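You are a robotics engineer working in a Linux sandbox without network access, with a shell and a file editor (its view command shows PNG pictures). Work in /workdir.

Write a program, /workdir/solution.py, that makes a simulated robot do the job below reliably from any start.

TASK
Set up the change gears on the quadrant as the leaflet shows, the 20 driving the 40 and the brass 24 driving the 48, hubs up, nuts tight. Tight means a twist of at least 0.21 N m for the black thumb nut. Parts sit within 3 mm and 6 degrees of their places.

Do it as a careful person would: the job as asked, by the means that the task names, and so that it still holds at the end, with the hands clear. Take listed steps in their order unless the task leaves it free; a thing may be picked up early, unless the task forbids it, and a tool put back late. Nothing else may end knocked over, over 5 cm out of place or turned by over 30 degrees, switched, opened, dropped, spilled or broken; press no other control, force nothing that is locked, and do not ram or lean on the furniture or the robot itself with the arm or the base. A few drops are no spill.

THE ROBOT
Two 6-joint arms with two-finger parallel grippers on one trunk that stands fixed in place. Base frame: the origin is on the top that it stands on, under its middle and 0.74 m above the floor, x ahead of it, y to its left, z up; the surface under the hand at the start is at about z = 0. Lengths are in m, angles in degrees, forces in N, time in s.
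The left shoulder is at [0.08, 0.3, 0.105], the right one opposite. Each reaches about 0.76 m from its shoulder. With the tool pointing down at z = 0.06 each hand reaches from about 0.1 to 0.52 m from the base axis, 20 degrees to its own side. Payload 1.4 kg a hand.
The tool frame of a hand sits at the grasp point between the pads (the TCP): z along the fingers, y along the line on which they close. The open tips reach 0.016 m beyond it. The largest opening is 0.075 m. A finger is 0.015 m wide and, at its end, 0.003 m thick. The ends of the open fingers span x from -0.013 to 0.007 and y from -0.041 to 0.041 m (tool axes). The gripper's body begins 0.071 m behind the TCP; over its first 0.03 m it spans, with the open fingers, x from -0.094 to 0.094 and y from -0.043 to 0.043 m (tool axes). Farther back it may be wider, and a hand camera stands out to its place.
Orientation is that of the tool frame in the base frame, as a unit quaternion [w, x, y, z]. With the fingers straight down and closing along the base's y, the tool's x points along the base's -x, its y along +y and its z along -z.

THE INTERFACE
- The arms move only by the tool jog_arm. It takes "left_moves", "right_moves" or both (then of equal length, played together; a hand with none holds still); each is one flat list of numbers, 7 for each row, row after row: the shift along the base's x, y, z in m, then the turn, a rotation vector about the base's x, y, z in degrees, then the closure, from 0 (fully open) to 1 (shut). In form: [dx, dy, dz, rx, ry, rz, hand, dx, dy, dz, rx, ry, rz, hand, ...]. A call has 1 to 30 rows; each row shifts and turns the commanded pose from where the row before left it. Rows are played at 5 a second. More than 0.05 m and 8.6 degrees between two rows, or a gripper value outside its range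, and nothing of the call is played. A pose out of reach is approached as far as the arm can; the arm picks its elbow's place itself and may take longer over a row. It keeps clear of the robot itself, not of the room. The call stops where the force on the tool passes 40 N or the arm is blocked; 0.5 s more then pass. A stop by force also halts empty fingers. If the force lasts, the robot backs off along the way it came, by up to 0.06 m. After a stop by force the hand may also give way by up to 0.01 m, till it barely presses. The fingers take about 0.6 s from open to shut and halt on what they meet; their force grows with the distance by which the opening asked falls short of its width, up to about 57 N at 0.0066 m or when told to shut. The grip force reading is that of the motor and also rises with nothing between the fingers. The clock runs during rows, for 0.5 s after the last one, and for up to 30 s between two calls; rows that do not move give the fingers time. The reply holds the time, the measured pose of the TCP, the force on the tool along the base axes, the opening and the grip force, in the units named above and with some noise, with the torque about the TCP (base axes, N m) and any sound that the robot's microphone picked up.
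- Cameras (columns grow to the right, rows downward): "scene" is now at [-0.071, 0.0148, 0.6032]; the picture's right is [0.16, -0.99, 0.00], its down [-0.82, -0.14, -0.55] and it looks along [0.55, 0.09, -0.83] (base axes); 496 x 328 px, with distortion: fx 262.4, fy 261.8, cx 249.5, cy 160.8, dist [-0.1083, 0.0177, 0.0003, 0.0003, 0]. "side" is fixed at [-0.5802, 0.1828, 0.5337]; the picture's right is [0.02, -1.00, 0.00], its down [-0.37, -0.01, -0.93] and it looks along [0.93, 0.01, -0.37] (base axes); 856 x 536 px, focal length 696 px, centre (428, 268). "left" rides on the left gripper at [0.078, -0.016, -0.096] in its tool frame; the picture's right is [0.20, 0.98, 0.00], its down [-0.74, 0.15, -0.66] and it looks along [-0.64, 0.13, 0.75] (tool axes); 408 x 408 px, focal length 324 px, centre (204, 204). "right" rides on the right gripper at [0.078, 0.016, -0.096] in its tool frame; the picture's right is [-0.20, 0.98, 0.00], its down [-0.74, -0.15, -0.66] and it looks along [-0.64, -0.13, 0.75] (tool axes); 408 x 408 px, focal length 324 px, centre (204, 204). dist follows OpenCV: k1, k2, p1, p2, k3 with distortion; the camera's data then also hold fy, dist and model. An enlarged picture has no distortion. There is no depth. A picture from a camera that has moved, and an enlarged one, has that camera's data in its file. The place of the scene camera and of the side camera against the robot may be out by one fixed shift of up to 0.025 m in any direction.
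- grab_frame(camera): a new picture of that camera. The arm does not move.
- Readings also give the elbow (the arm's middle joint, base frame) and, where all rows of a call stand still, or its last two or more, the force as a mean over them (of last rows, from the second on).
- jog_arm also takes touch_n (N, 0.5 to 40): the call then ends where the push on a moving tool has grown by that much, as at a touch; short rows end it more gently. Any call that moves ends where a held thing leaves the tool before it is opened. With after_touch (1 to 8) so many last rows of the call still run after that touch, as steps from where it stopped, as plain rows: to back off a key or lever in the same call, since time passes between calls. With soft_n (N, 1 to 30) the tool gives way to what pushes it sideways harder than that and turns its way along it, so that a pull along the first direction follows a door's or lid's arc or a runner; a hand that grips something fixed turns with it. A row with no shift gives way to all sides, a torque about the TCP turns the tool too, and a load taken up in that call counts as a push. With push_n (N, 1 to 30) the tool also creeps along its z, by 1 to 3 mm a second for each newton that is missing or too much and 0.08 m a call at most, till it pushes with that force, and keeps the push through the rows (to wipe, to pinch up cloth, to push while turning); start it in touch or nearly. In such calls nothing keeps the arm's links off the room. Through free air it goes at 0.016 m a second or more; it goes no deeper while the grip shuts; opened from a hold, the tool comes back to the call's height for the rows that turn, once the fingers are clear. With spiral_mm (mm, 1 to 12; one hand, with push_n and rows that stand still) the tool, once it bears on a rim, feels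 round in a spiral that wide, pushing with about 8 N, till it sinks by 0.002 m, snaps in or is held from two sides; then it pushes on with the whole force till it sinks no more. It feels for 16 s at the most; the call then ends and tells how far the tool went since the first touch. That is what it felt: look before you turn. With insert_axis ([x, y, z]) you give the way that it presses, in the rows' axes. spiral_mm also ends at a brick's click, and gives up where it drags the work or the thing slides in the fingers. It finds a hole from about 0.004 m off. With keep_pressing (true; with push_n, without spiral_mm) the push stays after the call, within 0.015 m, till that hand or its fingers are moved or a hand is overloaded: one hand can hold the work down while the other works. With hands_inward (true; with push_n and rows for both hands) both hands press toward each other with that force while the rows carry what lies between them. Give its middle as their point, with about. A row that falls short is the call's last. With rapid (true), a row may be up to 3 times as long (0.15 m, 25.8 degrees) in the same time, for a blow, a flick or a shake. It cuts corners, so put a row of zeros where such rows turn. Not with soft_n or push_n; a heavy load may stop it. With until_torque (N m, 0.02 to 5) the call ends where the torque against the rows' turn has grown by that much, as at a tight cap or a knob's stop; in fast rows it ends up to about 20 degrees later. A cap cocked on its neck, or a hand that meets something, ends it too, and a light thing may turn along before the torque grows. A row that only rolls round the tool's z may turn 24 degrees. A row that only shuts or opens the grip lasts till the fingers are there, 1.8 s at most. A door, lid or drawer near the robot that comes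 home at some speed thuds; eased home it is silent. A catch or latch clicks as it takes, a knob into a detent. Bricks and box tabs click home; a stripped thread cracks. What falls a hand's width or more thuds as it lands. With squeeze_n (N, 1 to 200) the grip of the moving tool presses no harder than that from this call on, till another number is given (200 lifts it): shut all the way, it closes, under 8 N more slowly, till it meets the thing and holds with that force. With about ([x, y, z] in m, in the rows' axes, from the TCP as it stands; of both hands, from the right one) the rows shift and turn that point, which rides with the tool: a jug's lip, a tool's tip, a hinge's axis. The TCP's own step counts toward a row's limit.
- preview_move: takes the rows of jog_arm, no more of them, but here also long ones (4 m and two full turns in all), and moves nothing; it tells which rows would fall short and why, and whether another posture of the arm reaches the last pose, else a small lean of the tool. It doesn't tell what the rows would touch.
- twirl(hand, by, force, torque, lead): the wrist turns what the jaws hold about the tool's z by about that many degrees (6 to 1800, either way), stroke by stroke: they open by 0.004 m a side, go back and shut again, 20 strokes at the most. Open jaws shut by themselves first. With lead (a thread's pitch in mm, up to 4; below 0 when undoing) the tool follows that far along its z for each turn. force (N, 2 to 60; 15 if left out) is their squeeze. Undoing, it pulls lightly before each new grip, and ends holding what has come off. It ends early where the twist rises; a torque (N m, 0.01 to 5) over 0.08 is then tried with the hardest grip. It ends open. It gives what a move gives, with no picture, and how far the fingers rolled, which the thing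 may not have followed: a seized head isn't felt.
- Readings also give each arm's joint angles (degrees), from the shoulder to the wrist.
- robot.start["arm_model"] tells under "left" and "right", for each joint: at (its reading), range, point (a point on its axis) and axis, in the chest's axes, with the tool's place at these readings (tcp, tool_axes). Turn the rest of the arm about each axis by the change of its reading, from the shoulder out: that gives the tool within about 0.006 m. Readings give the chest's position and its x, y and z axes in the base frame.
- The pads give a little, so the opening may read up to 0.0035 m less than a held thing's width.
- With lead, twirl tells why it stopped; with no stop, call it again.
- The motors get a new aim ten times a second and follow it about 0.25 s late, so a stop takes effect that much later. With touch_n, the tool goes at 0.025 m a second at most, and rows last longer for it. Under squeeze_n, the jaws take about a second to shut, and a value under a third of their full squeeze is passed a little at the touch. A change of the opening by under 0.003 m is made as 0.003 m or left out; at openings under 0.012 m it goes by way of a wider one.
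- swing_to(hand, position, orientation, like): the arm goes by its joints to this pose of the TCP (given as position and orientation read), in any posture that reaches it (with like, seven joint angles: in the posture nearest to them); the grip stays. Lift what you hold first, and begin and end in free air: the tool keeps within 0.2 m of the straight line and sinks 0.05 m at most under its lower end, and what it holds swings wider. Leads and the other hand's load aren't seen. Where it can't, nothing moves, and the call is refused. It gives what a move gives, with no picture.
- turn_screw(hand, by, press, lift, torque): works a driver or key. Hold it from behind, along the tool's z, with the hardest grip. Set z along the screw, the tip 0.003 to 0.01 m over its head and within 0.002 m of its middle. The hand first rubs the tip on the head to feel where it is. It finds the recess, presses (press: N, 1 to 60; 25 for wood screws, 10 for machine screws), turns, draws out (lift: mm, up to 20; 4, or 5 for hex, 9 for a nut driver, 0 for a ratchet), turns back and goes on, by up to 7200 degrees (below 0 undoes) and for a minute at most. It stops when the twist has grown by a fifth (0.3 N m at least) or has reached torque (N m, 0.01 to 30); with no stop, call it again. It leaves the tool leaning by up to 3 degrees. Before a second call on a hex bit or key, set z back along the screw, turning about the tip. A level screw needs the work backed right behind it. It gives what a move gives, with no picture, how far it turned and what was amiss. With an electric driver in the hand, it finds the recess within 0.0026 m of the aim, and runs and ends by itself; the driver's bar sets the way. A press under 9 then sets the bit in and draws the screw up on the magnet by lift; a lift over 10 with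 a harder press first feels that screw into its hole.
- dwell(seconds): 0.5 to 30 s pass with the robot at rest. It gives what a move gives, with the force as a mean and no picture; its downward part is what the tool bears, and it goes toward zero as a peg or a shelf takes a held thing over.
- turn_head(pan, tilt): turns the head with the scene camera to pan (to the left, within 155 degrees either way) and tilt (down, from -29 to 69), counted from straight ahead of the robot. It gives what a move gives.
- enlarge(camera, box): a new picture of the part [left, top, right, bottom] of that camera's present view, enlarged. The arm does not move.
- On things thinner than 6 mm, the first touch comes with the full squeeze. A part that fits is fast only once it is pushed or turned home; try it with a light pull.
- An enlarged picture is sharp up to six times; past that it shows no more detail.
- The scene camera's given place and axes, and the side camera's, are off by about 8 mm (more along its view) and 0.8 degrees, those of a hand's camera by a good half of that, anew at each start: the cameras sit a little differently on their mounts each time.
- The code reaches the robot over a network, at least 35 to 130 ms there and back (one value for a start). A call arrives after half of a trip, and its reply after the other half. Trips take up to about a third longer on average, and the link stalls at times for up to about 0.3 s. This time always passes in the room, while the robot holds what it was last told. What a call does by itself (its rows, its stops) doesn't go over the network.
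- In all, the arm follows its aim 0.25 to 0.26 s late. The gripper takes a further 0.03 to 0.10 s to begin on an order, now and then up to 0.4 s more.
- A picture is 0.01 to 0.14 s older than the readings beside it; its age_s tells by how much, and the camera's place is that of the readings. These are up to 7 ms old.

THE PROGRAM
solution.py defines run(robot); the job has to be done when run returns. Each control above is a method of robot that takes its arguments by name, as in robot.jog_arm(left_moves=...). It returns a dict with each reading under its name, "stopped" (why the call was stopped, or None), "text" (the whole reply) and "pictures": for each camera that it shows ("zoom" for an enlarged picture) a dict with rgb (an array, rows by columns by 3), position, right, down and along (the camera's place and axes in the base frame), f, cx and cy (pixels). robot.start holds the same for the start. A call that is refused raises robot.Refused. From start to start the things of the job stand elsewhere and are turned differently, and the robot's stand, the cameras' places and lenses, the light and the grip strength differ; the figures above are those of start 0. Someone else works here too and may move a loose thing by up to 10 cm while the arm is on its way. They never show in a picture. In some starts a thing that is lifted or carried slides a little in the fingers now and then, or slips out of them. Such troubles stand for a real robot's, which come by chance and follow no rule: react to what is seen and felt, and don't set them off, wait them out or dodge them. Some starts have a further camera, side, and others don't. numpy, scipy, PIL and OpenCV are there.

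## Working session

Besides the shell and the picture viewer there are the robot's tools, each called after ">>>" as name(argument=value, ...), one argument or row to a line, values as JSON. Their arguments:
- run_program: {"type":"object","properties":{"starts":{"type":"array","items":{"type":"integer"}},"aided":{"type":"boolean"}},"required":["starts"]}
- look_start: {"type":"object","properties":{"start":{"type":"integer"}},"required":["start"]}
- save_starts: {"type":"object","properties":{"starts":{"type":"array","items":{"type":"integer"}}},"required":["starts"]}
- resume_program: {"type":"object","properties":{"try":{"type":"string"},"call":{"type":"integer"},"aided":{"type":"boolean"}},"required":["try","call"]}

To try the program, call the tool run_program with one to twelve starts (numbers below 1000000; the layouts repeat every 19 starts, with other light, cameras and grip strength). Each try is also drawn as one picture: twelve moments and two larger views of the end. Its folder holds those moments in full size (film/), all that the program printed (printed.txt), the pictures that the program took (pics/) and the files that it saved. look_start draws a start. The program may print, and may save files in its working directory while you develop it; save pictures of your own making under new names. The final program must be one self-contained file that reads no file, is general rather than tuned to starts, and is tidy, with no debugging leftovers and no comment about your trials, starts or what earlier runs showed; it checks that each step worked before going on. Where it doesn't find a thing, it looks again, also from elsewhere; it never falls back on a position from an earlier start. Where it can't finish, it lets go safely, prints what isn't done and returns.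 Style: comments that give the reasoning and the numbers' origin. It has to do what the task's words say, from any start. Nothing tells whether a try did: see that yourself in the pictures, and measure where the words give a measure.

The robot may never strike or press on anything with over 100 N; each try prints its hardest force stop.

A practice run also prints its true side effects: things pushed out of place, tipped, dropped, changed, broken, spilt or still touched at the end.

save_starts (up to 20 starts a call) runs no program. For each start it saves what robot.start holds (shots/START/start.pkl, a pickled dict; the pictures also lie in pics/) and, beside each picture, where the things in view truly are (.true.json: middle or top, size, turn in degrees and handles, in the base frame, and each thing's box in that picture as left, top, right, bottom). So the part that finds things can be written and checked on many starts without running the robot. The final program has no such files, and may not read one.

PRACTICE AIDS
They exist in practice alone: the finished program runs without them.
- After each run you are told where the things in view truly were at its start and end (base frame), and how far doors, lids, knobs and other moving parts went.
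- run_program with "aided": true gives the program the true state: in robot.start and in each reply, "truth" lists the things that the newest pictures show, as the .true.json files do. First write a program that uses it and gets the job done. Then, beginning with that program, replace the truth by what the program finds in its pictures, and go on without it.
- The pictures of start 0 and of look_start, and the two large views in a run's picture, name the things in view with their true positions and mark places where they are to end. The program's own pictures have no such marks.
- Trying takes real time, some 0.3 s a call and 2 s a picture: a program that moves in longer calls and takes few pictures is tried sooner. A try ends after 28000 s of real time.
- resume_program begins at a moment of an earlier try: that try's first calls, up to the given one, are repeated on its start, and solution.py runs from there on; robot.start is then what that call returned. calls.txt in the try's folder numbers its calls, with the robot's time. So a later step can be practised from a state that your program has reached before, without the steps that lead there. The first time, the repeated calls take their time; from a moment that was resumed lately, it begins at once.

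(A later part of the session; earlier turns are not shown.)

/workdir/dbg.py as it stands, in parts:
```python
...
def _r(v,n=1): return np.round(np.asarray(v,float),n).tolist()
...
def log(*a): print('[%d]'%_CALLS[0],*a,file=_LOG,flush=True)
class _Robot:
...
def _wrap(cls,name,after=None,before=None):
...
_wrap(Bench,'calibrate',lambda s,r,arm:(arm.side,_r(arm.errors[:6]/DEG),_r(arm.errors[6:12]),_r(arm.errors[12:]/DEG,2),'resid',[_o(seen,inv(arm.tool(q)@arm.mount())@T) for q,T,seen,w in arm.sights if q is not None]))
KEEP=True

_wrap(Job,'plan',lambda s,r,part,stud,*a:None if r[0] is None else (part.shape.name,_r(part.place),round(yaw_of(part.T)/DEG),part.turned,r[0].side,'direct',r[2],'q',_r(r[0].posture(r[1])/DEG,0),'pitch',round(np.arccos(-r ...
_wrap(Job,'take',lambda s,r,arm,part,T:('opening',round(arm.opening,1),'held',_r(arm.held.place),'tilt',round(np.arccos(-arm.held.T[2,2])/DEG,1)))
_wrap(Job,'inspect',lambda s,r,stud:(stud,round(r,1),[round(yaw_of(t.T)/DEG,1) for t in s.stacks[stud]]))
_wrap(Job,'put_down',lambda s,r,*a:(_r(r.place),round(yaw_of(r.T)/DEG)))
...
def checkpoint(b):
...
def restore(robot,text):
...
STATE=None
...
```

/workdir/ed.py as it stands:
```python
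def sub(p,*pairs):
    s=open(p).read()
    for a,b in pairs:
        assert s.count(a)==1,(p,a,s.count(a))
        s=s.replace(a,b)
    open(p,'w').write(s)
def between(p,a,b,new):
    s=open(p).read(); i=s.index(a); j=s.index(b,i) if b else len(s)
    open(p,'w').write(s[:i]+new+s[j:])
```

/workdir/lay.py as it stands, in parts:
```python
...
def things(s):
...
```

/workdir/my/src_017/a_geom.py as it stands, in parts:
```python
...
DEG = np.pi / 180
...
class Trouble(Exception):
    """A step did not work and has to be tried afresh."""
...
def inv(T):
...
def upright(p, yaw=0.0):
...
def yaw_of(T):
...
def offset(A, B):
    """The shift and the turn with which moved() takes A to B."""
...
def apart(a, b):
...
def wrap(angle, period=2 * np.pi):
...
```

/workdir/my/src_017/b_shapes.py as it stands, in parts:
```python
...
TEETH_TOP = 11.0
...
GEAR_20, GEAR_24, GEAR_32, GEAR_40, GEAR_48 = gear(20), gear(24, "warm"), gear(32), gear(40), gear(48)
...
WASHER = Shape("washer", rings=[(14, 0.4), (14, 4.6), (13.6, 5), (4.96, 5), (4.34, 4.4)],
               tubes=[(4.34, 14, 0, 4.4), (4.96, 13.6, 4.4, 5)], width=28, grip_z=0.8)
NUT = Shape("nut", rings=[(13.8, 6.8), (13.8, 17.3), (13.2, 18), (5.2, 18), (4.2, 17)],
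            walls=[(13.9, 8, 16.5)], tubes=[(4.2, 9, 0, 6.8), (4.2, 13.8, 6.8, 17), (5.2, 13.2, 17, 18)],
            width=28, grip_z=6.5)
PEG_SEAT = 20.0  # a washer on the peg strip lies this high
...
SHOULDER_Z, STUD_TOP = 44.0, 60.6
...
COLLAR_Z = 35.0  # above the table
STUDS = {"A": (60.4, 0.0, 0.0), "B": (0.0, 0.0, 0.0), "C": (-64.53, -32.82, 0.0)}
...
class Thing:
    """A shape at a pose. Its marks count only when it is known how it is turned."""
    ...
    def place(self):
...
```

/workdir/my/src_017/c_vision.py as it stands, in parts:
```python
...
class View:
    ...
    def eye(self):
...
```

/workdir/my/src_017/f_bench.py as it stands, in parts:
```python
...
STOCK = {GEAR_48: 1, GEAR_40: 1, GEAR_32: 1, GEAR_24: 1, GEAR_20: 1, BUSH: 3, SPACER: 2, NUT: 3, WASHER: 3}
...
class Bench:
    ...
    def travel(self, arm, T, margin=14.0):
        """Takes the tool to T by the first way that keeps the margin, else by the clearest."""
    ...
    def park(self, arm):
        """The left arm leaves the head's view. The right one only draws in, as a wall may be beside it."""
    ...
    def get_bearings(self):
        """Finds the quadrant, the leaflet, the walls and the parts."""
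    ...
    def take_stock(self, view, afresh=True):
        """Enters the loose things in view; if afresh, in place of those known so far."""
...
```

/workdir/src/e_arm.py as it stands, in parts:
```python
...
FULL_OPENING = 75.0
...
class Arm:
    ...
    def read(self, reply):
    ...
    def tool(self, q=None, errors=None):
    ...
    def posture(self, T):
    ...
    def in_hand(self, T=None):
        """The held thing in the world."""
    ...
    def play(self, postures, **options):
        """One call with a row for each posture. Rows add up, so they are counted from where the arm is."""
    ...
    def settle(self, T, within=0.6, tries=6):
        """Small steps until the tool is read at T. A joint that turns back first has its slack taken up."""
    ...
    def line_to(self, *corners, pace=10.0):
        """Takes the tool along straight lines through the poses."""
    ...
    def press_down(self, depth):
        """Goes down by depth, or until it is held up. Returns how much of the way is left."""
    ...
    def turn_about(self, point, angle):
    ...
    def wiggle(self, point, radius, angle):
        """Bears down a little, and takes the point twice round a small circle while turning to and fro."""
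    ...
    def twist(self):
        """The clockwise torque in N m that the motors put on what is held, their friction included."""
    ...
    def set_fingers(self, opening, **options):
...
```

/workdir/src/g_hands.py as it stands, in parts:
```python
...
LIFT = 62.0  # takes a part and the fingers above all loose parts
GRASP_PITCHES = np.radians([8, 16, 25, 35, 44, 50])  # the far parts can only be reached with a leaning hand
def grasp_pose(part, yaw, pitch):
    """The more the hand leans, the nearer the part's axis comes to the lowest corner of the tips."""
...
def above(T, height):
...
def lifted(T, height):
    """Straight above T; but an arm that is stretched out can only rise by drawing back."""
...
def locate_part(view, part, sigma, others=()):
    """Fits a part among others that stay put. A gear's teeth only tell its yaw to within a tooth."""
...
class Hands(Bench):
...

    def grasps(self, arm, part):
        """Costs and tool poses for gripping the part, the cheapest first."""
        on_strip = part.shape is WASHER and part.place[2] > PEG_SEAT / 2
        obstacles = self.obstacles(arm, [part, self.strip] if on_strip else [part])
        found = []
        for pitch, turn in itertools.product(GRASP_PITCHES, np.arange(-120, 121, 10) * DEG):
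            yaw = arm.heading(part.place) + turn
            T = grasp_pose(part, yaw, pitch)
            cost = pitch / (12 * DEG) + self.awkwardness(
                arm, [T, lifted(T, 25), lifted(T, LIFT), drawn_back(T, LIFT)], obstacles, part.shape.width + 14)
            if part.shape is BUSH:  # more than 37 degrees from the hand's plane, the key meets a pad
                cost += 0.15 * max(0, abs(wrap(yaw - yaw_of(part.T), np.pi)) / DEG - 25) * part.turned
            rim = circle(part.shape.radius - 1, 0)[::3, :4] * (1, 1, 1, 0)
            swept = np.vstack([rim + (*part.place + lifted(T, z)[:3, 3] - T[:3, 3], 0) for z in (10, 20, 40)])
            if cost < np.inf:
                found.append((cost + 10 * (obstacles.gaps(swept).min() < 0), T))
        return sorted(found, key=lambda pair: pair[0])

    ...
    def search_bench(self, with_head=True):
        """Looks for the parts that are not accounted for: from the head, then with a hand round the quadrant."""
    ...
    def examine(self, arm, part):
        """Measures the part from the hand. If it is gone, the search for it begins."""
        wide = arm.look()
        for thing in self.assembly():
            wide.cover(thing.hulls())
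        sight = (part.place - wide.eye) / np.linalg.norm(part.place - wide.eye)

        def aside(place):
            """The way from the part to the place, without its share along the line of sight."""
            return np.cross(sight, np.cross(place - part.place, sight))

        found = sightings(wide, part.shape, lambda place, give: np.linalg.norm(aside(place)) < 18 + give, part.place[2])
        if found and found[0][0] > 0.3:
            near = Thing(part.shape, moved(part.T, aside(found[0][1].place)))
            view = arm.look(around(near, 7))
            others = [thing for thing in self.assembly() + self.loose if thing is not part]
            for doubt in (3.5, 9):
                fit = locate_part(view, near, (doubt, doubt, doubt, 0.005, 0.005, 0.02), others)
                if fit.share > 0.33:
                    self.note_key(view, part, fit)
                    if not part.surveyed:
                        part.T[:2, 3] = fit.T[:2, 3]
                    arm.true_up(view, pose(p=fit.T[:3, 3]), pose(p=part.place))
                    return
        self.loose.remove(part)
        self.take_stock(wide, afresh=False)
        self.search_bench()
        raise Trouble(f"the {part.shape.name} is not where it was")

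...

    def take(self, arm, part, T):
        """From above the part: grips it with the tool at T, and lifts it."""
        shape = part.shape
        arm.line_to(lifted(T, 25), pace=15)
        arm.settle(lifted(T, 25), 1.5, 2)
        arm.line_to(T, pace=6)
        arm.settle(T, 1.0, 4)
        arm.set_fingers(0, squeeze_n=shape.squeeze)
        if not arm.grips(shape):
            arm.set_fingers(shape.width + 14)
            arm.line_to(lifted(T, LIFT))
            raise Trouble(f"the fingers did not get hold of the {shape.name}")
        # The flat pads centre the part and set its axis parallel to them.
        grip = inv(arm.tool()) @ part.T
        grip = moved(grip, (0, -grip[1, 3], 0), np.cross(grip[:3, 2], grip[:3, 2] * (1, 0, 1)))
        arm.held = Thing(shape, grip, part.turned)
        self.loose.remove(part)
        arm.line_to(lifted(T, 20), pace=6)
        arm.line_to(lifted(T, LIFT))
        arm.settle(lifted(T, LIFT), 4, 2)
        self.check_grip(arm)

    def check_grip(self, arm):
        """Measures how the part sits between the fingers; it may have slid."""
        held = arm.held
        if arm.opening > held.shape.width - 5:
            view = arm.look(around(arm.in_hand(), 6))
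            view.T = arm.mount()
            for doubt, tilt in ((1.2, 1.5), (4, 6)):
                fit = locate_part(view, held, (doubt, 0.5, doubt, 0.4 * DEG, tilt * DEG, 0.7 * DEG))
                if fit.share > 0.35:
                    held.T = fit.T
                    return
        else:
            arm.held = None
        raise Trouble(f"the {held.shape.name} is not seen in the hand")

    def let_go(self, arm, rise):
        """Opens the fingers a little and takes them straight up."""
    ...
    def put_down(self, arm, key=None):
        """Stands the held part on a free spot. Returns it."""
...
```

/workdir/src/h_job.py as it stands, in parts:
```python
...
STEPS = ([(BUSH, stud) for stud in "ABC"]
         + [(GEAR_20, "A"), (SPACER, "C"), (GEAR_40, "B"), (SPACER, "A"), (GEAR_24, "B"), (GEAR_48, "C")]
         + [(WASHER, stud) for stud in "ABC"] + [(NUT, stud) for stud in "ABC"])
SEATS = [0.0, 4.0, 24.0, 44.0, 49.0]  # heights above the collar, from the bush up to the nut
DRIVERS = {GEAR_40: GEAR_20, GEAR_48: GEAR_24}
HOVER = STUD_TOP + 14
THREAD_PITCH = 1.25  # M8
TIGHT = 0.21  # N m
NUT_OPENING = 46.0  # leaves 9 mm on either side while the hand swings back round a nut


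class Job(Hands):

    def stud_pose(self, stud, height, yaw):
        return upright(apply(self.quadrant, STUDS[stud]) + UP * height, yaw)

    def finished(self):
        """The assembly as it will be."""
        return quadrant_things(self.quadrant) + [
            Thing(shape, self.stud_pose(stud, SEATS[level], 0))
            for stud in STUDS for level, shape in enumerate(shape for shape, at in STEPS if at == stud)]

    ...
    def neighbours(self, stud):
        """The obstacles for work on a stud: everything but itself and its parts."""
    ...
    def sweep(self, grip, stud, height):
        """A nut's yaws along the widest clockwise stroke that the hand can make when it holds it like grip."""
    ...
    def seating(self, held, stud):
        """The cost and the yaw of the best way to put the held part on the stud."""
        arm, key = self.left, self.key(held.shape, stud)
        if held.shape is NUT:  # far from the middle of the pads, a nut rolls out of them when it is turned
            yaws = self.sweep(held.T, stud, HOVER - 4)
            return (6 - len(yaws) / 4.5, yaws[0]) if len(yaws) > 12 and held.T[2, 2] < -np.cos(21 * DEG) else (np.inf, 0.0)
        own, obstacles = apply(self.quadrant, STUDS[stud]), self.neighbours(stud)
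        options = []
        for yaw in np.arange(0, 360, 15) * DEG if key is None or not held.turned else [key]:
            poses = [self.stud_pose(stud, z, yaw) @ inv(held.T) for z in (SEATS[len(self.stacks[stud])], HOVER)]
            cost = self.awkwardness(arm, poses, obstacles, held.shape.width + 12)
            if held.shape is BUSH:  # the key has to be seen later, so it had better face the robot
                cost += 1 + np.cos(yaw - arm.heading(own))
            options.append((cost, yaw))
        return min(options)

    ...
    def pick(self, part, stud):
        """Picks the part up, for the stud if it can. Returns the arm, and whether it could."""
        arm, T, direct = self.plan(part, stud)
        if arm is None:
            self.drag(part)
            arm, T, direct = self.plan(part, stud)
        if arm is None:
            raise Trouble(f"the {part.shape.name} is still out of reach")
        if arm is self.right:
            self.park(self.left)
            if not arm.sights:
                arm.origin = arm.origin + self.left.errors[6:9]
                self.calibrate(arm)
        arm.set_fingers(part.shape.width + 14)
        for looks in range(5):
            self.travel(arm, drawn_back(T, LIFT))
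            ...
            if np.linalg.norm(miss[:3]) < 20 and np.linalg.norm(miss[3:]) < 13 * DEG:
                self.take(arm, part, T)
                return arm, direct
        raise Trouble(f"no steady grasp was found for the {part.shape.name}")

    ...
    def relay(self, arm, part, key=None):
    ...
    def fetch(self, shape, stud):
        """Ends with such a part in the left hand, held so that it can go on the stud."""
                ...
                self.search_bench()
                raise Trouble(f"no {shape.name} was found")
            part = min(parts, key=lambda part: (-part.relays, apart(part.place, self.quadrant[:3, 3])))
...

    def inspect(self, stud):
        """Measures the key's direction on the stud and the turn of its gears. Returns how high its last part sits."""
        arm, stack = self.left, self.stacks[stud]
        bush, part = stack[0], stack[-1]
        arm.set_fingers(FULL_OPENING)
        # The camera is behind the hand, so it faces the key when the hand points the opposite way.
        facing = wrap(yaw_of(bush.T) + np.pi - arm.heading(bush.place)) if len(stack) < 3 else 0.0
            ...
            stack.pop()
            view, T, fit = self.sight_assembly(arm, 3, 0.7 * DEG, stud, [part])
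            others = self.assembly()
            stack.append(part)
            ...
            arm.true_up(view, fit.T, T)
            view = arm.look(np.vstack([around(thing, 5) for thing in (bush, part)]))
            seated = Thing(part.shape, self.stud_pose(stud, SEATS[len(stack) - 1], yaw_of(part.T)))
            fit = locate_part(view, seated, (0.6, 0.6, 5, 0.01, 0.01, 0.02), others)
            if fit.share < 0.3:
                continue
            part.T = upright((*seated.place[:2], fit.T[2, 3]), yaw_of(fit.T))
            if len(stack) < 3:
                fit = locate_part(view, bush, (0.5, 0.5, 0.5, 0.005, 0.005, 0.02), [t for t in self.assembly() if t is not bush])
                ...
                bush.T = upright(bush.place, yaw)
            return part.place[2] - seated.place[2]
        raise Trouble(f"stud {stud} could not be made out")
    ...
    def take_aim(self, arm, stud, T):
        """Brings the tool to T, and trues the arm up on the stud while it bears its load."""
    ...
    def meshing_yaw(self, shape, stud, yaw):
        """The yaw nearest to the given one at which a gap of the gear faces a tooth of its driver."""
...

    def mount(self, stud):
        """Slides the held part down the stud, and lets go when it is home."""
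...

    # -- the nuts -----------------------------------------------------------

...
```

```bash
cd /workdir && python3 - <<'E'
from ed import *
between('src/h_job.py','    # -- the nuts ---',None,'''    def take_off(self, stud):
        """Lifts the stud's last part off again."""
        arm, part = self.left, self.stacks[stud][-1]
        grasps = self.grasps(arm, part, self.neighbours(stud))
        if not grasps:
            raise Trouble(f"the hand cannot get at the {part.shape.name} on stud {stud}")
        part.turned = False
        arm.set_fingers(part.shape.width + 14)
        self.travel(arm, lifted(grasps[0][1], LIFT))
        self.take(arm, part, grasps[0][1], self.stacks[stud])

    # -- the nuts -----------------------------------------------------------

    def stroke(self, grip, stud, height, yaws, **options):
        """Turns the hand about the stud through the yaws. Returns the height to which that takes a nut."""
        arm = self.left
        heights = np.maximum(height + THREAD_PITCH * (yaws - yaws[0]) / (2 * np.pi), SEATS[-1])
        arm.play([arm.posture(self.stud_pose(stud, z, yaw) @ inv(grip)) for z, yaw in zip(heights[1:], yaws[1:])], **options)
        if not arm.reply["stopped"]:
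            self.idle_twists.append(arm.twist())
        return heights[-1]

    def start_nut(self, stud):
        """Sets the held nut on the thread and turns it, and lets go when a light pull shows that it has caught."""
        arm = self.left
        for _ in range(3):
            self.hover(stud)
            # On the thread the nut stands 3.5 mm below the stud's top. If it rests on the top, turning helps it in.
            for radius in (1.5, 2.5, 3.5):
                arm.press_down(12)
                if self.held_height() < STUD_TOP - 1:
                    break
                arm.wiggle(arm.in_hand().place, radius, 0)
            # Aiming 2 mm low keeps the nut bearing on the thread.
            self.stroke(arm.held.T, stud, self.held_height() - 2, self.sweep(arm.held.T, stud, HOVER))
            caught = self.held_height()
            # 15 mm take up the arm's slack and pull with about 5 N.
            arm.line_to(above(arm.tool(), 15), pace=4)
            if self.held_height() < caught + 3 and arm.grips(NUT):
                self.stacks[stud].append(Thing(NUT, self.stud_pose(stud, caught, 0)))
                arm.held = None
                arm.line_to(above(arm.tool(), -10), pace=4)
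                arm.set_fingers(NUT_OPENING)
                arm.line_to(above(arm.tool(), 25))
                return
            arm.line_to(above(arm.tool(), HOVER - self.held_height()), pace=6)
        raise Trouble(f"the nut does not take the thread of stud {stud}")

    def screw_down(self, stud):
        """Runs the stud's nut down stroke by stroke, and tightens it."""
        arm, nut = self.left, self.stacks[stud][-1]
        height = max(nut.place[2] - COLLAR_Z, SEATS[-1])
        grips = [inv(grasp_pose(Thing(NUT, np.eye(4)), 0, pitch)) for pitch in GRASP_PITCHES[:2]]
        grip, yaws = max([(grip, self.sweep(grip, stud, height + 2)) for grip in grips], key=lambda pair: len(pair[1]))

        def tool_at(yaw):
            return self.stud_pose(stud, height, yaw) @ inv(grip)

        def regrip(yaw):
            arm.set_fingers(NUT_OPENING)
            now = yaws.mean() + wrap(yaw_of(arm.tool() @ grip) - yaws.mean())
            arm.play([arm.posture(tool_at(a)) for a in np.linspace(now, yaw, 2 + int(abs(yaw - now) / 0.26))[1:]], rapid=True)
            arm.settle(tool_at(yaw), 1.5, 2)
            arm.set_fingers(0, squeeze_n=200)
            if not arm.grips(NUT):
                raise Trouble(f"the fingers missed the nut on stud {stud}")

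        arm.set_fingers(NUT_OPENING)
        self.travel(arm, above(tool_at(yaws[0]), 22))
        arm.settle(above(tool_at(yaws[0]), 22), 1.5, 2)
        arm.line_to(tool_at(yaws[0]), pace=6)
        # The thread is about six turns long. The strokes go on for up to ten.
        for _ in range(int(10 * 2 * np.pi / np.ptp(yaws))):
            regrip(yaws[0])
            height = self.stroke(grip, stud, height, yaws, until_torque=0.15)
            nut.T = self.stud_pose(stud, height, 0)
            if arm.reply["stopped"]:
                regrip(yaws.mean() + 25 * DEG)
                if self.tighten(nut):
                    arm.set_fingers(NUT_OPENING)
                    arm.line_to(above(arm.tool(), 25))
                    return
        raise Trouble(f"the nut on stud {stud} does not get tight")

    def tighten(self, nut):
        """Turns on in small steps while reading the twist. Returns whether the nut is tight."""
        arm, friction, best = self.left, np.median(self.idle_twists), 0.0
        # A seated nut takes about 0.1 N m more with each step, and the fingers slip near 0.55 N m.
        for _ in range(12):
            arm.turn_about(nut.place, -4 * DEG)
            twists = [arm.twist()]
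            for _ in range(2):
                arm.read(self.robot.dwell(seconds=0.5))
                twists.append(arm.twist())
            best = max(best, np.mean(twists) - friction)
            if best > 1.6 * TIGHT:
                break
        # The mean of three readings is good to about 0.03 N m.
        return best > TIGHT + 0.06

    # -- the whole job ------------------------------------------------------

    def clear_way(self, shape, stud):
        """Moves parts away that the hand could not get at once this one is on its stud."""
        coming = Thing(shape, self.stud_pose(stud, SEATS[len(self.stacks[stud])], 0))
        for part in list(self.loose):
            if part.shape in STOCK and part.shape not in (shape, GEAR_32) and apart(part.place, coming.place) < 120:
                now, later = ([cost for cost, _ in self.grasps(self.left, part, self.obstacles(self.left, [part], also))]
                              for also in ([], [coming]))
                if now and min(later, default=np.inf) > max(6, now[0] + 2):
                    self.relay(self.pick(part, None)[0], part)

    def step(self, shape, stud, level):
        """Puts one part on. It takes up from wherever an earlier attempt has ended."""
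        if len(self.stacks[stud]) == level:
            if shape in DRIVERS:
                self.clear_way(shape, stud)
            if self.key(shape, stud) is not None:  # a bush spins freely, so it may have been turned since
                self.inspect(stud)
            self.fetch(shape, stud)
            (self.start_nut if shape is NUT else self.mount)(stud)
        excess = self.inspect(stud)
        if shape is NUT:
            self.screw_down(stud)
            excess = self.inspect(stud)
        if excess > 2.5:
            if shape is not NUT:
                self.take_off(stud)
            raise Trouble(f"the {shape.name} on stud {stud} was {excess:.0f} mm too high")

    def free_hand(self, arm):
        """Gets a hand up and empty, whatever it was doing."""
        lost = None
        if arm.held:
            arm.set_fingers(0)
            if not arm.grips(arm.held.shape):
                lost, arm.held = arm.in_hand(), None
        if not arm.held:
            arm.set_fingers(min(FULL_OPENING, max(arm.opening, lost.shape.width if lost else 0) + 14))
        T = arm.tool()
        studs = [stud for stud in STUDS if apart(T[:3, 3], self.stud_pose(stud, 0, 0)[:3, 3]) < 20]
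        rise = (COLLAR_Z + HOVER + 20 if studs else LIFT + 10) - T[2, 3]
        if rise > 0:
            arm.line_to(lifted(T, rise), pace=6)
        if arm.held:
            self.put_down(arm)
        if lost and studs and self.next_part(studs[0]) is lost.shape:
            self.look_on_stud(lost.shape, studs[0])

    def next_part(self, stud):
        return ([shape for shape, at in STEPS if at == stud] + [None])[len(self.stacks[stud])]

    def look_on_stud(self, shape, stud):
        """A part that fell while it was over its stud may have stayed on it, at any height."""
        stack = self.stacks[stud]
        heights = np.arange(SEATS[len(stack)], STUD_TOP, 12)
        stack.append(Thing(shape, self.stud_pose(stud, heights[0], 0)))
        try:
            self.inspect(stud, heights)
        except Trouble:
            stack.pop()

    def insist(self, action, *arguments):
        for attempt in range(ATTEMPTS):
            try:
                if attempt:
                    self.free_hand(self.left)
                    if self.right.sights:
                        self.free_hand(self.right)
                        self.park(self.right)
                    if len(self.left.sights) > 3:
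                        self.search_bench()
                return action(*arguments)
            except (Trouble, self.robot.Refused) as trouble:
                print(f"Trouble: {trouble}")
        raise Trouble(f"{ATTEMPTS} attempts at one step failed")

    def work(self):
        self.get_bearings()
        self.insist(self.calibrate, self.left)
        self.insist(self.search_bench, False)
        for shape, stud in STEPS:
            self.insist(self.step, shape, stud, len(self.stacks[stud]))
            self.done += 1

    def withdraw(self):
        for arm in (self.left, self.right):
            if arm.sights:
                self.free_hand(arm)
                self.park(arm)


def run(robot):
    job = Job(robot)
    for action in (job.work, job.withdraw):
        try:
            action()
        except (Trouble, robot.Refused) as trouble:
            print(f"Stopped: {trouble}")
    left = [f"{shape.name} on stud {stud}" for shape, stud in STEPS[job.done:]]
    print("Not done: " + ", ".join(left) if left else "The change gears are set up and the nuts are tight.")
''')
sub('src/h_job.py',
('''class Job(Hands):

''','''ATTEMPTS = 7


class Job(Hands):

    def __init__(self, robot):
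        super().__init__(robot)
        self.done = 0  # how many of the steps are finished
        self.idle_twists = []  # what the wrist's friction alone reads as, from strokes on a free nut

'''),
('''around a nut

''' if False else '''round a nut


ATTEMPTS''','''round a nut
ATTEMPTS'''),
('''self.sweep(held.T, stud, HOVER - 4)''','''self.sweep(held.T, stud, HOVER)'''),
('''                self.search_bench()
                raise Trouble(f"no {shape.name} was found")''','''                raise Trouble(f"no {shape.name} was found")'''),
('''    def inspect(self, stud):
        """Measures the key's direction on the stud and the turn of its gears. Returns how high its last part sits."""
''','''    def inspect(self, stud, heights=None):
        """Measures the stud's key and its last part, which is sought at the heights if any are given.

        Returns by how much that part is above its seat.
        """
'''),
('''        arm.set_fingers(FULL_OPENING)
        # The camera is behind''','''        heights = [part.place[2] - COLLAR_Z] if heights is None else heights
        guesses = [Thing(part.shape, self.stud_pose(stud, height, yaw_of(part.T))) for height in heights]
        arm.set_fingers(FULL_OPENING)
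        # The camera is behind'''),
('''stud, [part])
            others''','''stud, guesses)
            others'''),
('''for thing in (bush, part)]))
            seated = Thing(part.shape, self.stud_pose(stud, SEATS[len(stack) - 1], yaw_of(part.T)))
            fit = locate_part(view, seated, (0.6, 0.6, 5, 0.01, 0.01, 0.02), others)
            if fit.share < 0.3:
                continue
            part.T = upright((*seated.place[:2], fit.T[2, 3]), yaw_of(fit.T))
''','''for thing in (bush, *guesses)]))
            fit = max([locate_part(view, guess, (0.6, 0.6, 5, 0.01, 0.01, 0.02), others) for guess in guesses],
                      key=lambda fit: fit.share)
            if fit.share < 0.3:
                continue
            excess = fit.T[2, 3] - COLLAR_Z - SEATS[len(stack) - 1]
            part.T = self.stud_pose(stud, SEATS[len(stack) - 1] + excess * (excess > SEATED), yaw_of(fit.T))
            part.turned = bool(part.shape.teeth)
'''),
('''            return part.place[2] - seated.place[2]''','''            return excess'''),
('''        if excess > 2.5:''','''        if excess > SEATED:'''),
('''HOVER = STUD_TOP + 14
''','''SEATED = 2.5  # a picture gives a part's height to about 1 mm
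HOVER = STUD_TOP + 12
'''),
)
between('src/h_job.py','    def mount(self, stud):','    def take_off(','''    def held_height(self):
        return self.left.in_hand().place[2] - COLLAR_Z

    def hover(self, stud):
        """Brings the held part to 5 mm above where it meets the stud. Returns its yaw."""
        arm = self.left
        cost, yaw = self.seating(arm.held, stud)
        if cost < np.inf:
            self.take_aim(arm, stud, self.stud_pose(stud, HOVER, yaw) @ inv(arm.held.T))
        if cost == np.inf or self.seating(arm.held, stud)[0] == np.inf:
            raise Trouble(f"the {arm.held.shape.name} sits too badly in the hand")
        # Washers and nuts first meet the thread, the other parts the shoulder or the bush's top.
        for level in [STUD_TOP] if arm.held.shape in (WASHER, NUT) else [STUD_TOP, SHOULDER_Z]:
            T = self.stud_pose(stud, level + 5, yaw) @ inv(arm.held.T)
            arm.line_to(T, pace=6)
            arm.settle(T, 1.0, 4)
        return yaw

    def mount(self, stud):
        """Slides the held part down the stud, and lets go when it is home."""
        arm, stack = self.left, self.stacks[stud]
        shape, seat = arm.held.shape, SEATS[len(stack)]
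        keyed = self.key(shape, stud) is not None

        def slide_to(level):
            # The finger tips stand out below a washer, so that it falls the last few millimetres.
            for attempt in range(8):
                arm.press_down(self.held_height() - level + 1)
                if self.held_height() < level + (4.5 if shape is WASHER else 1.8):
                    return
                arm.wiggle(arm.in_hand().place, 1 + 0.3 * attempt, (3 + attempt) * DEG * keyed)
            raise Trouble(f"the {shape.name} sticks on stud {stud}")

        yaw = self.hover(stud)
        if shape in DRIVERS:
            slide_to(seat + TEETH_TOP + 2.5)
            arm.turn_about(arm.in_hand().place, self.meshing_yaw(shape, stud, yaw) - yaw)
        slide_to(seat)
        stack.append(Thing(shape, self.stud_pose(stud, seat, yaw_of(arm.in_hand().T)), bool(shape.teeth)))
        self.let_go(arm, max(15, STUD_TOP + 8 - seat - shape.grip_z))

''')
sub('src/g_hands.py',
('''    def grasps(self, arm, part):
        """Costs and tool poses for gripping the part, the cheapest first."""
        on_strip = part.shape is WASHER and part.place[2] > PEG_SEAT / 2
        obstacles = self.obstacles(arm, [part, self.strip] if on_strip else [part])
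''','''    def grasps(self, arm, part, obstacles=None):
        """Costs and tool poses for gripping the part, the cheapest first."""
        on_strip = part.shape is WASHER and part.place[2] > PEG_SEAT / 2
        obstacles = obstacles or self.obstacles(arm, [part, self.strip] if on_strip else [part])
'''),
('''        self.take_stock(wide, afresh=False)
        self.search_bench()
''','''        self.take_stock(wide, afresh=False)
'''),
('''If it is gone, the search for it begins."""''','''If it is gone, it is struck off the list."""'''),
('''    def take(self, arm, part, T):
        """From above the part: grips it with the tool at T, and lifts it."""''','''    def take(self, arm, part, T, stock):
        """From above the part: grips it with the tool at T, and lifts it. stock is the list that it leaves."""'''),
('''        self.loose.remove(part)
        arm.line_to(lifted(T, 20), pace=6)''','''        stock.remove(part)
        arm.line_to(lifted(T, 20), pace=6)'''),
('''        """Measures how the part sits between the fingers; it may have slid."""
        held = arm.held
        if arm.opening > held.shape.width - 5:
''','''        """Measures how the part sits between the fingers; it may have slid."""
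        held = arm.held
        if arm.grips(held.shape):
'''),
('''        else:
            arm.held = None
        raise Trouble(f"the {held''','''        raise Trouble(f"the {held'''),
('''        self.check_grip(arm)
        T = spot @ inv(arm.held.T)
''','''        try:
            self.check_grip(arm)
        except Trouble:  # a part that cannot be seen is still set down by touch
            if not arm.grips(arm.held.shape):
                raise
        T = spot @ inv(arm.held.T)
'''))
sub('src/h_job.py',('self.take(arm, part, T)\n','self.take(arm, part, T, self.loose)\n'))
sub('dbg.py',("_wrap(Job,'take',lambda s,r,arm,part,T:","_wrap(Job,'take',lambda s,r,arm,part,T,st:"),
("_wrap(Job,'inspect',lambda s,r,stud:(stud,round(r,1),","_wrap(Job,'inspect',lambda s,r,stud,*a:(stud,round(float(r),1),"),
("KEEP=True","KEEP=False"))
open('dbg.py','a').write('''
_wrap(Job,'start_nut',lambda s,r,stud:round(s.stacks[stud][-1].place[2]-COLLAR_Z,1),lambda s,stud:stud)
_wrap(Job,'stroke',lambda s,r,grip,stud,*a,**k:(round(r,1),_r((s.left.tool()@grip)[:3,3]-s.stud_pose(stud,0,0)[:3,3]),s.left.twist(),s.left.reply['left_finger_force']))
_wrap(Job,'tighten',lambda s,r,nut:(r,s.left.twist(),'friction',_r(np.median(s.idle_twists),2)))
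_wrap(Job,'free_hand',lambda s,r,arm:arm.side,lambda s,arm:(arm.side,_r(arm.tool()[:3,3]),arm.held and arm.held.shape.name,arm.opening))
_wrap(Job,'relay',None,lambda s,arm,part,*a:(arm.side,part.shape.name))
_cg=Job.check_grip
def check_grip(s,arm):
    a=arm.held.T.copy(); _cg(s,arm); o=offset(a,arm.held.T)*[1,1,1,57.3,57.3,57.3]
    if np.abs(o).max()>2.5: log('SLID',arm.held.shape.name,_r(o))
Job.check_grip=check_grip
_step=Job.step
def step(s,shape,stud,level):
    log('=====',shape.name,stud,'t',s.left.reply.get('time_s')); checkpoint(s); _step(s,shape,stud,level)
Job.step=step
_print=print
def print(*a): log('PRINT',*a); _print(*a)
_run=run
def run(robot):
    robot=_Robot(robot)
    try:
        if not STATE: return _run(robot)
        b=restore(robot,STATE)
        for shape,stud in STEPS[b.done:]:
            b.insist(b.step,shape,stud,[x for x in STEPS[:b.done] if x[1]==stud].__len__()); b.done+=1
        b.withdraw()
    except Exception: log(_tb.format_exc()); _print(_tb.format_exc()[-200:])
''')
E
./mk.sh && python3 - <<'E'
from lay import things
print(set((t['name'],t.get('tilt')) for s in range(19) for t in things(s)))
E
sed -n 1,20p src/h_job.py
```

```text
{('gear leaflet', 0), ('gear washer', 0), ('black thumb nut', 0), ('keyed bush', 0), ('thirty-two tooth gear', 0), ('forty tooth gear', 0), ('twenty-four tooth gear', 0), ('red gear spacer', 0), ('black thumb nut', 5), ('twenty tooth gear', 0), ('forty-eight tooth gear', 0), ('peg strip', 0)}
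# ---------------------------------------------------------------------------
# The job
# ---------------------------------------------------------------------------

# The leaflet's steps 2 to 8. Stud A is 60 mm from the middle stud B (20 + 40 teeth), and C 72 mm (24 + 48).
STEPS = ([(BUSH, stud) for stud in "ABC"]
         + [(GEAR_20, "A"), (SPACER, "C"), (GEAR_40, "B"), (SPACER, "A"), (GEAR_24, "B"), (GEAR_48, "C")]
         + [(WASHER, stud) for stud in "ABC"] + [(NUT, stud) for stud in "ABC"])
SEATS = [0.0, 4.0, 24.0, 44.0, 49.0]  # heights above the collar, from the bush up to the nut
DRIVERS = {GEAR_40: GEAR_20, GEAR_48: GEAR_24}
SEATED = 2.5  # a picture gives a part's height to about 1 mm
HOVER = STUD_TOP + 12
THREAD_PITCH = 1.25  # M8
TIGHT = 0.21  # N m
NUT_OPENING = 46.0  # leaves 9 mm on either side while the hand swings back round a nut
ATTEMPTS = 7


class Job(Hands):
```

>>> run_program(
  starts=[115,117,118,119,120,121,122,123,124,125,126,132],
)

```text
start 115: the program crashed; ended at 18 s after 21 calls; force stops 0; side effects: none; picture: runs/019_start115/film.png
truly, at the start (base frame, m): keyed bush middle [0.464, 0.361, 0.022], turned 36.0 degrees; gear washer middle [0.176, -0.021, 0.023], turned -155.0 degrees; keyed bush middle [0.592, 0.196, 0.022], turned -151.0 degrees; gear washer middle [0.132, -0.041, 0.023], turned -155.0 degrees; keyed bush middle [0.344, 0.297, 0.022], turned 163.0 degrees; gear washer middle [0.089, -0.062, 0.023], turned -155.0 degrees; twenty tooth gear middle [0.467, 0.547, 0.01], turned -133.0 degrees; forty tooth gear middle [0.497, 0.239, 0.01], turned -114.0 degrees; twenty-four tooth gear middle [0.432, 0.049, 0.01], turned 173.0 degrees; forty-eight tooth gear middle [0.281, -0.114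, 0.01], turned -136.0 degrees; red gear spacer middle [0.365, -0.012, 0.01], turned 121.0 degrees; red gear spacer middle [0.074, 0.07, 0.01], turned -148.0 degrees; black thumb nut middle [0.021, -0.146, 0.009], turned 103.0 degrees; black thumb nut middle [0.16, -0.223, 0.009], turned -152.0 degrees; black thumb nut middle [0.417, 0.18, 0.009], turned -168.0 degrees; thirty-two tooth gear middle [0.651, 0.24, 0.01], turned -132.0 degrees
truly, at the end (base frame, m): keyed bush middle [0.464, 0.361, 0.022], turned 36.0 degrees; gear washer middle [0.176, -0.021, 0.023], turned -155.0 degrees; keyed bush middle [0.592, 0.196, 0.022], turned -151.0 degrees; gear washer middle [0.132, -0.041, 0.023], turned -155.0 degrees; keyed bush middle [0.344, 0.297, 0.022], turned 163.0 degrees; gear washer middle [0.089, -0.062, 0.023], turned -155.0 degrees; twenty tooth gear middle [0.467, 0.547, 0.01], turned -133.0 degrees; forty tooth gear middle [0.497, 0.239, 0.01], turned -114.0 degrees; twenty-four tooth gear middle [0.432, 0.049, 0.01], turned 173.0 degrees; forty-eight tooth gear middle [0.281, -0.114, 0.01], turned -136.0 degrees; red gear spacer middle [0.365, -0.012, 0.01], turned 121.0 degrees; red gear spacer middle [0.074, 0.07, 0.01], turned -148.0 degrees; black thumb nut middle [0.021, -0.146, 0.009], turned 103.0 degrees; black thumb nut middle [0.16, -0.223, 0.009], turned -152.0 degrees; black thumb nut middle [0.417, 0.18, 0.009], turned -168.0 degrees; gear leaflet middle [0.541, -0.097, 0.133], turned -133.0 degrees
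Traceback (most recent call last):
  File "solution.py", line 1973, in run
    if not STATE: return _run(robot)
                         ~~~~^^^^^^^
  File "solution.py", line 1860, in run
    action()
    ~~~~~~^^
  File "solution.py", line 1842, in work
    self.get_bearings()
    ~~~~~~~~~~~~~~~~~^^
  File "solution.py", line 1050, in get_bearings
    fit = find_quadrant(view)
  File "solution.py", line 621, in find_quadrant
    T = locate(view, quadrant_things(T), T, np.array([20, 20, 3, 0.01, 0.01, 0.05]), np.arange(0, 360, 5) * DEG).T
        ~~~~~~^^^^^^^^^^^^^^^^^^^^^^^^^^^^^^^^^^^^^^^^^^^^^^^^^^^^^^^^^^^^^^^^^^^^^^^^^^^^^^^^^^^^^^^^^^^^^^^^^^
  File "solution.py", line 1903, in locate
    log('  v%d'%n,name,'share %.2f'%f.share,_o(T,f.T),'sd',_r(np.sqrt(np.diag(f.covariance))*[1,1,1,57,57,57]),'rng %.1f'%(np.linalg.norm(f.seeming[:3,3]-view.eye)-np.linalg.norm(f.T[:3,3]-view.eye)),'%.1fs'%(_time.time()-t0))
    ~~~^^^^^^^^^^^^^^^^^^^^^^^^^^^^^^^^^^^^^^^^^^^^^^^^^^^^^^^^^^^^^^^^^^^^^^^^^^^^^^^^^^^^^^^^^^^^^^^^^^^^^^^^^^^^^^^^^^^^^^^^^^^^^^^^^^^^^^^^^^^^^^^^^^^^^^^^^^^^^^^^^^^^^^^^^^^^^^^^^^^^^^^^^^^^^^^^^^^^^^^^^^^^^^^^^^^^^^^^^^^
  File "solution.py", line 1875, in log
    def log(*a): print('[%d]'%_CALLS[0],*a,file=_LOG,flush=True)
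                 ~~~~~^^^^^^^^^^^^^^^^^^^^^^^^^^^^^^^^^^^^^^^^^^
TypeError: print() got an unexpected keyword argument 'file'

During handling of the above exception, another exception occurred:

Traceback (most recent call last):
  File "solution.py", line 1978, in run
    except Exception: log(_tb.format_exc()); _print(_tb.format_exc()[-200:])
                      ~~~^^^^^^^^^^^^^^^^^^
  File "solution.py", line 1875, in log
    def log(*a): print('[%d]'%_CALLS[0],*a,file=_LOG,flush=True)
                 ~~~~~^^^^^^^^^^^^^^^^^^^^^^^^^^^^^^^^^^^^^^^^^^
TypeError: print() got an unexpected keyword argument 'file'

start 117: the program crashed; ended at 19 s after 21 calls; force stops 0; side effects: none; picture: runs/019_start117/film.png
truly, at the start (base frame, m): keyed bush middle [0.473, 0.496, 0.022], turned 160.0 degrees; gear washer middle [0.317, 0.069, 0.023], turned -138.0 degrees; keyed bush middle [0.459, 0.358, 0.022], turned 55.0 degrees; gear washer middle [0.281, 0.037, 0.023], turned -138.0 degrees; keyed bush middle [0.617, 0.23, 0.022], turned -178.0 degrees; gear washer middle [0.246, 0.005, 0.023], turned -138.0 degrees; twenty tooth gear middle [0.28, 0.388, 0.01], turned 43.0 degrees; forty tooth gear middle [0.667, 0.462, 0.01], turned -76.0 degrees; twenty-four tooth gear middle [0.534, 0.16, 0.01], turned 7.0 degrees; forty-eight tooth gear middle [0.345, -0.055, 0.01], turned -129.0 degrees; red gear spacer middle [0.278, 0.168, 0.01], turned -67.0 degrees; red gear spacer middle [0.253, -0.248, 0.01], turned -137.0 degrees; black thumb nut middle [0.332, 0.271, 0.009], turned -129.0 degrees; black thumb nut middle [0.082, -0.042, 0.009], turned 137.0 degrees; black thumb nut middle [0.151, 0.17, 0.009], turned 10.0 degrees; peg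 strip middle [0.281, 0.037, 0.012], turned -138.0 degrees
truly, at the end (base frame, m): keyed bush middle [0.473, 0.496, 0.022], turned 160.0 degrees; gear washer middle [0.317, 0.069, 0.023], turned -138.0 degrees; keyed bush middle [0.459, 0.358, 0.022], turned 55.0 degrees; gear washer middle [0.281, 0.037, 0.023], turned -138.0 degrees; keyed bush middle [0.617, 0.23, 0.022], turned -178.0 degrees; gear washer middle [0.246, 0.005, 0.023], turned -138.0 degrees; twenty tooth gear middle [0.28, 0.388, 0.01], turned 43.0 degrees; forty tooth gear middle [0.667, 0.462, 0.01], turned -76.0 degrees; twenty-four tooth gear middle [0.534, 0.16, 0.01], turned 7.0 degrees; forty-eight tooth gear middle [0.345, -0.055, 0.01], turned -129.0 degrees; red gear spacer middle [0.278, 0.168, 0.01], turned -67.0 degrees; red gear spacer middle [0.253, -0.248, 0.01], turned -137.0 degrees; black thumb nut middle [0.332, 0.271, 0.009], turned -129.0 degrees; black thumb nut middle [0.082, -0.042, 0.009], turned 137.0 degrees; black thumb nut middle [0.151, 0.17, 0.009], turned 10.0 degrees; peg strip middle [0.281, 0.037, 0.012], turned -138.0 degrees
Traceback (most recent call last):
  File "solution.py", line 1973, in run
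    if not STATE: return _run(robot)
                         ~~~~^^^^^^^
  File "solution.py", line 1860, in run
    action()
    ~~~~~~^^
  File "solution.py", line 1842, in work
    self.get_bearings()
    ~~~~~~~~~~~~~~~~~^^
  File "solution.py", line 1050, in get_bearings
    fit = find_quadrant(view)
  File "solution.py", line 621, in find_quadrant
    T = locate(view, quadrant_things(T), T, np.array([20, 20, 3, 0.01, 0.01, 0.05]), np.arange(0, 360, 5) * DEG).T
        ~~~~~~^^^^^^^^^^^^^^^^^^^^^^^^^^^^^^^^^^^^^^^^^^^^^^^^^^^^^^^^^^^^^^^^^^^^^^^^^^^^^^^^^^^^^^^^^^^^^^^^^^
  File "solution.py", line 1903, in locate
    log('  v%d'%n,name,'share %.2f'%f.share,_o(T,f.T),'sd',_r(np.sqrt(np.diag(f.covariance))*[1,1,1,57,57,57]),'rng %.1f'%(np.linalg.norm(f.seeming[:3,3]-view.eye)-np.linalg.norm(f.T[:3,3]-view.eye)),'%.1fs'%(_time.time()-t0))
    ~~~^^^^^^^^^^^^^^^^^^^^^^^^^^^^^^^^^^^^^^^^^^^^^^^^^^^^^^^^^^^^^^^^^^^^^^^^^^^^^^^^^^^^^^^^^^^^^^^^^^^^^^^^^^^^^^^^^^^^^^^^^^^^^^^^^^^^^^^^^^^^^^^^^^^^^^^^^^^^^^^^^^^^^^^^^^^^^^^^^^^^^^^^^^^^^^^^^^^^^^^^^^^^^^^^^^^^^^^^^^^
  File "solution.py", line 1875, in log
    def log(*a): print('[%d]'%_CALLS[0],*a,file=_LOG,flush=True)
                 ~~~~~^^^^^^^^^^^^^^^^^^^^^^^^^^^^^^^^^^^^^^^^^^
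TypeError: print() got an unexpected keyword argument 'file'

During handling of the above exception, another exception occurred:

Traceback (most recent call last):
  File "solution.py", line 1978, in run
    except Exception: log(_tb.format_exc()); _print(_tb.format_exc()[-200:])
                      ~~~^^^^^^^^^^^^^^^^^^
  File "solution.py", line 1875, in log
    def log(*a): print('[%d]'%_CALLS[0],*a,file=_LOG,flush=True)
                 ~~~~~^^^^^^^^^^^^^^^^^^^^^^^^^^^^^^^^^^^^^^^^^^
TypeError: print() got an unexpected keyword argument 'file'

start 118: the program crashed; ended at 12 s after 20 calls; force stops 0; side effects: none; picture: runs/019_start118/film.png
truly, at the start (base frame, m): keyed bush middle [0.468, 0.292, 0.022], turned -71.0 degrees; gear washer middle [0.19, 0.038, 0.023], turned -146.0 degrees; keyed bush middle [0.577, 0.525, 0.022], turned -73.0 degrees; gear washer middle [0.151, 0.011, 0.023], turned -146.0 degrees; keyed bush middle [0.444, 0.513, 0.022], turned -32.0 degrees; gear washer middle [0.111, -0.016, 0.023], turned -146.0 degrees; twenty tooth gear middle [0.519, 0.335, 0.01], turned -23.0 degrees; forty tooth gear middle [0.692, 0.46, 0.01], turned -30.0 degrees; twenty-four tooth gear middle [0.58, 0.41, 0.01], turned -153.0 degrees; forty-eight tooth gear middle [0.319, -0.069, 0.01], turned 130.0 degrees; red gear spacer middle [0.242, 0.12, 0.01], turned -105.0 degrees; red gear spacer middle [0.316, -0.27, 0.01], turned -8.0 degrees; black thumb nut middle [0.258, 0.192, 0.009], turned -83.0 degrees; black thumb nut middle [0.5, 0.092, 0.009], turned -110.0 degrees; black thumb nut middle [0.236, -0.12, 0.009], turned -90.0 degrees; peg strip middle [0.151, 0.011, 0.012], turned -146.0 degrees
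truly, at the end (base frame, m): keyed bush middle [0.468, 0.292, 0.022], turned -71.0 degrees; gear washer middle [0.19, 0.038, 0.023], turned -146.0 degrees; keyed bush middle [0.577, 0.525, 0.022], turned -73.0 degrees; gear washer middle [0.151, 0.011, 0.023], turned -146.0 degrees; keyed bush middle [0.444, 0.513, 0.022], turned -32.0 degrees; gear washer middle [0.111, -0.016, 0.023], turned -146.0 degrees; twenty tooth gear middle [0.519, 0.335, 0.01], turned -23.0 degrees; forty tooth gear middle [0.692, 0.46, 0.01], turned -30.0 degrees; twenty-four tooth gear middle [0.58, 0.41, 0.01], turned -153.0 degrees; forty-eight tooth gear middle [0.319, -0.069, 0.01], turned 130.0 degrees; red gear spacer middle [0.242, 0.12, 0.01], turned -105.0 degrees; red gear spacer middle [0.316, -0.27, 0.01], turned -8.0 degrees; black thumb nut middle [0.258, 0.192, 0.009], turned -83.0 degrees; black thumb nut middle [0.5, 0.092, 0.009], turned -110.0 degrees; black thumb nut middle [0.236, -0.12, 0.009], turned -90.0 degrees; peg strip middle [0.151, 0.011, 0.012], turned -146.0 degrees
Traceback (most recent call last):
  File "solution.py", line 1973, in run
    if not STATE: return _run(robot)
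                         ~~~~^^^^^^^
  File "solution.py", line 1860, in run
    action()
    ~~~~~~^^
  File "solution.py", line 1842, in work
    self.get_bearings()
    ~~~~~~~~~~~~~~~~~^^
  File "solution.py", line 1050, in get_bearings
    fit = find_quadrant(view)
  File "solution.py", line 621, in find_quadrant
    T = locate(view, quadrant_things(T), T, np.array([20, 20, 3, 0.01, 0.01, 0.05]), np.arange(0, 360, 5) * DEG).T
        ~~~~~~^^^^^^^^^^^^^^^^^^^^^^^^^^^^^^^^^^^^^^^^^^^^^^^^^^^^^^^^^^^^^^^^^^^^^^^^^^^^^^^^^^^^^^^^^^^^^^^^^^
  File "solution.py", line 1903, in locate
    log('  v%d'%n,name,'share %.2f'%f.share,_o(T,f.T),'sd',_r(np.sqrt(np.diag(f.covariance))*[1,1,1,57,57,57]),'rng %.1f'%(np.linalg.norm(f.seeming[:3,3]-view.eye)-np.linalg.norm(f.T[:3,3]-view.eye)),'%.1fs'%(_time.time()-t0))
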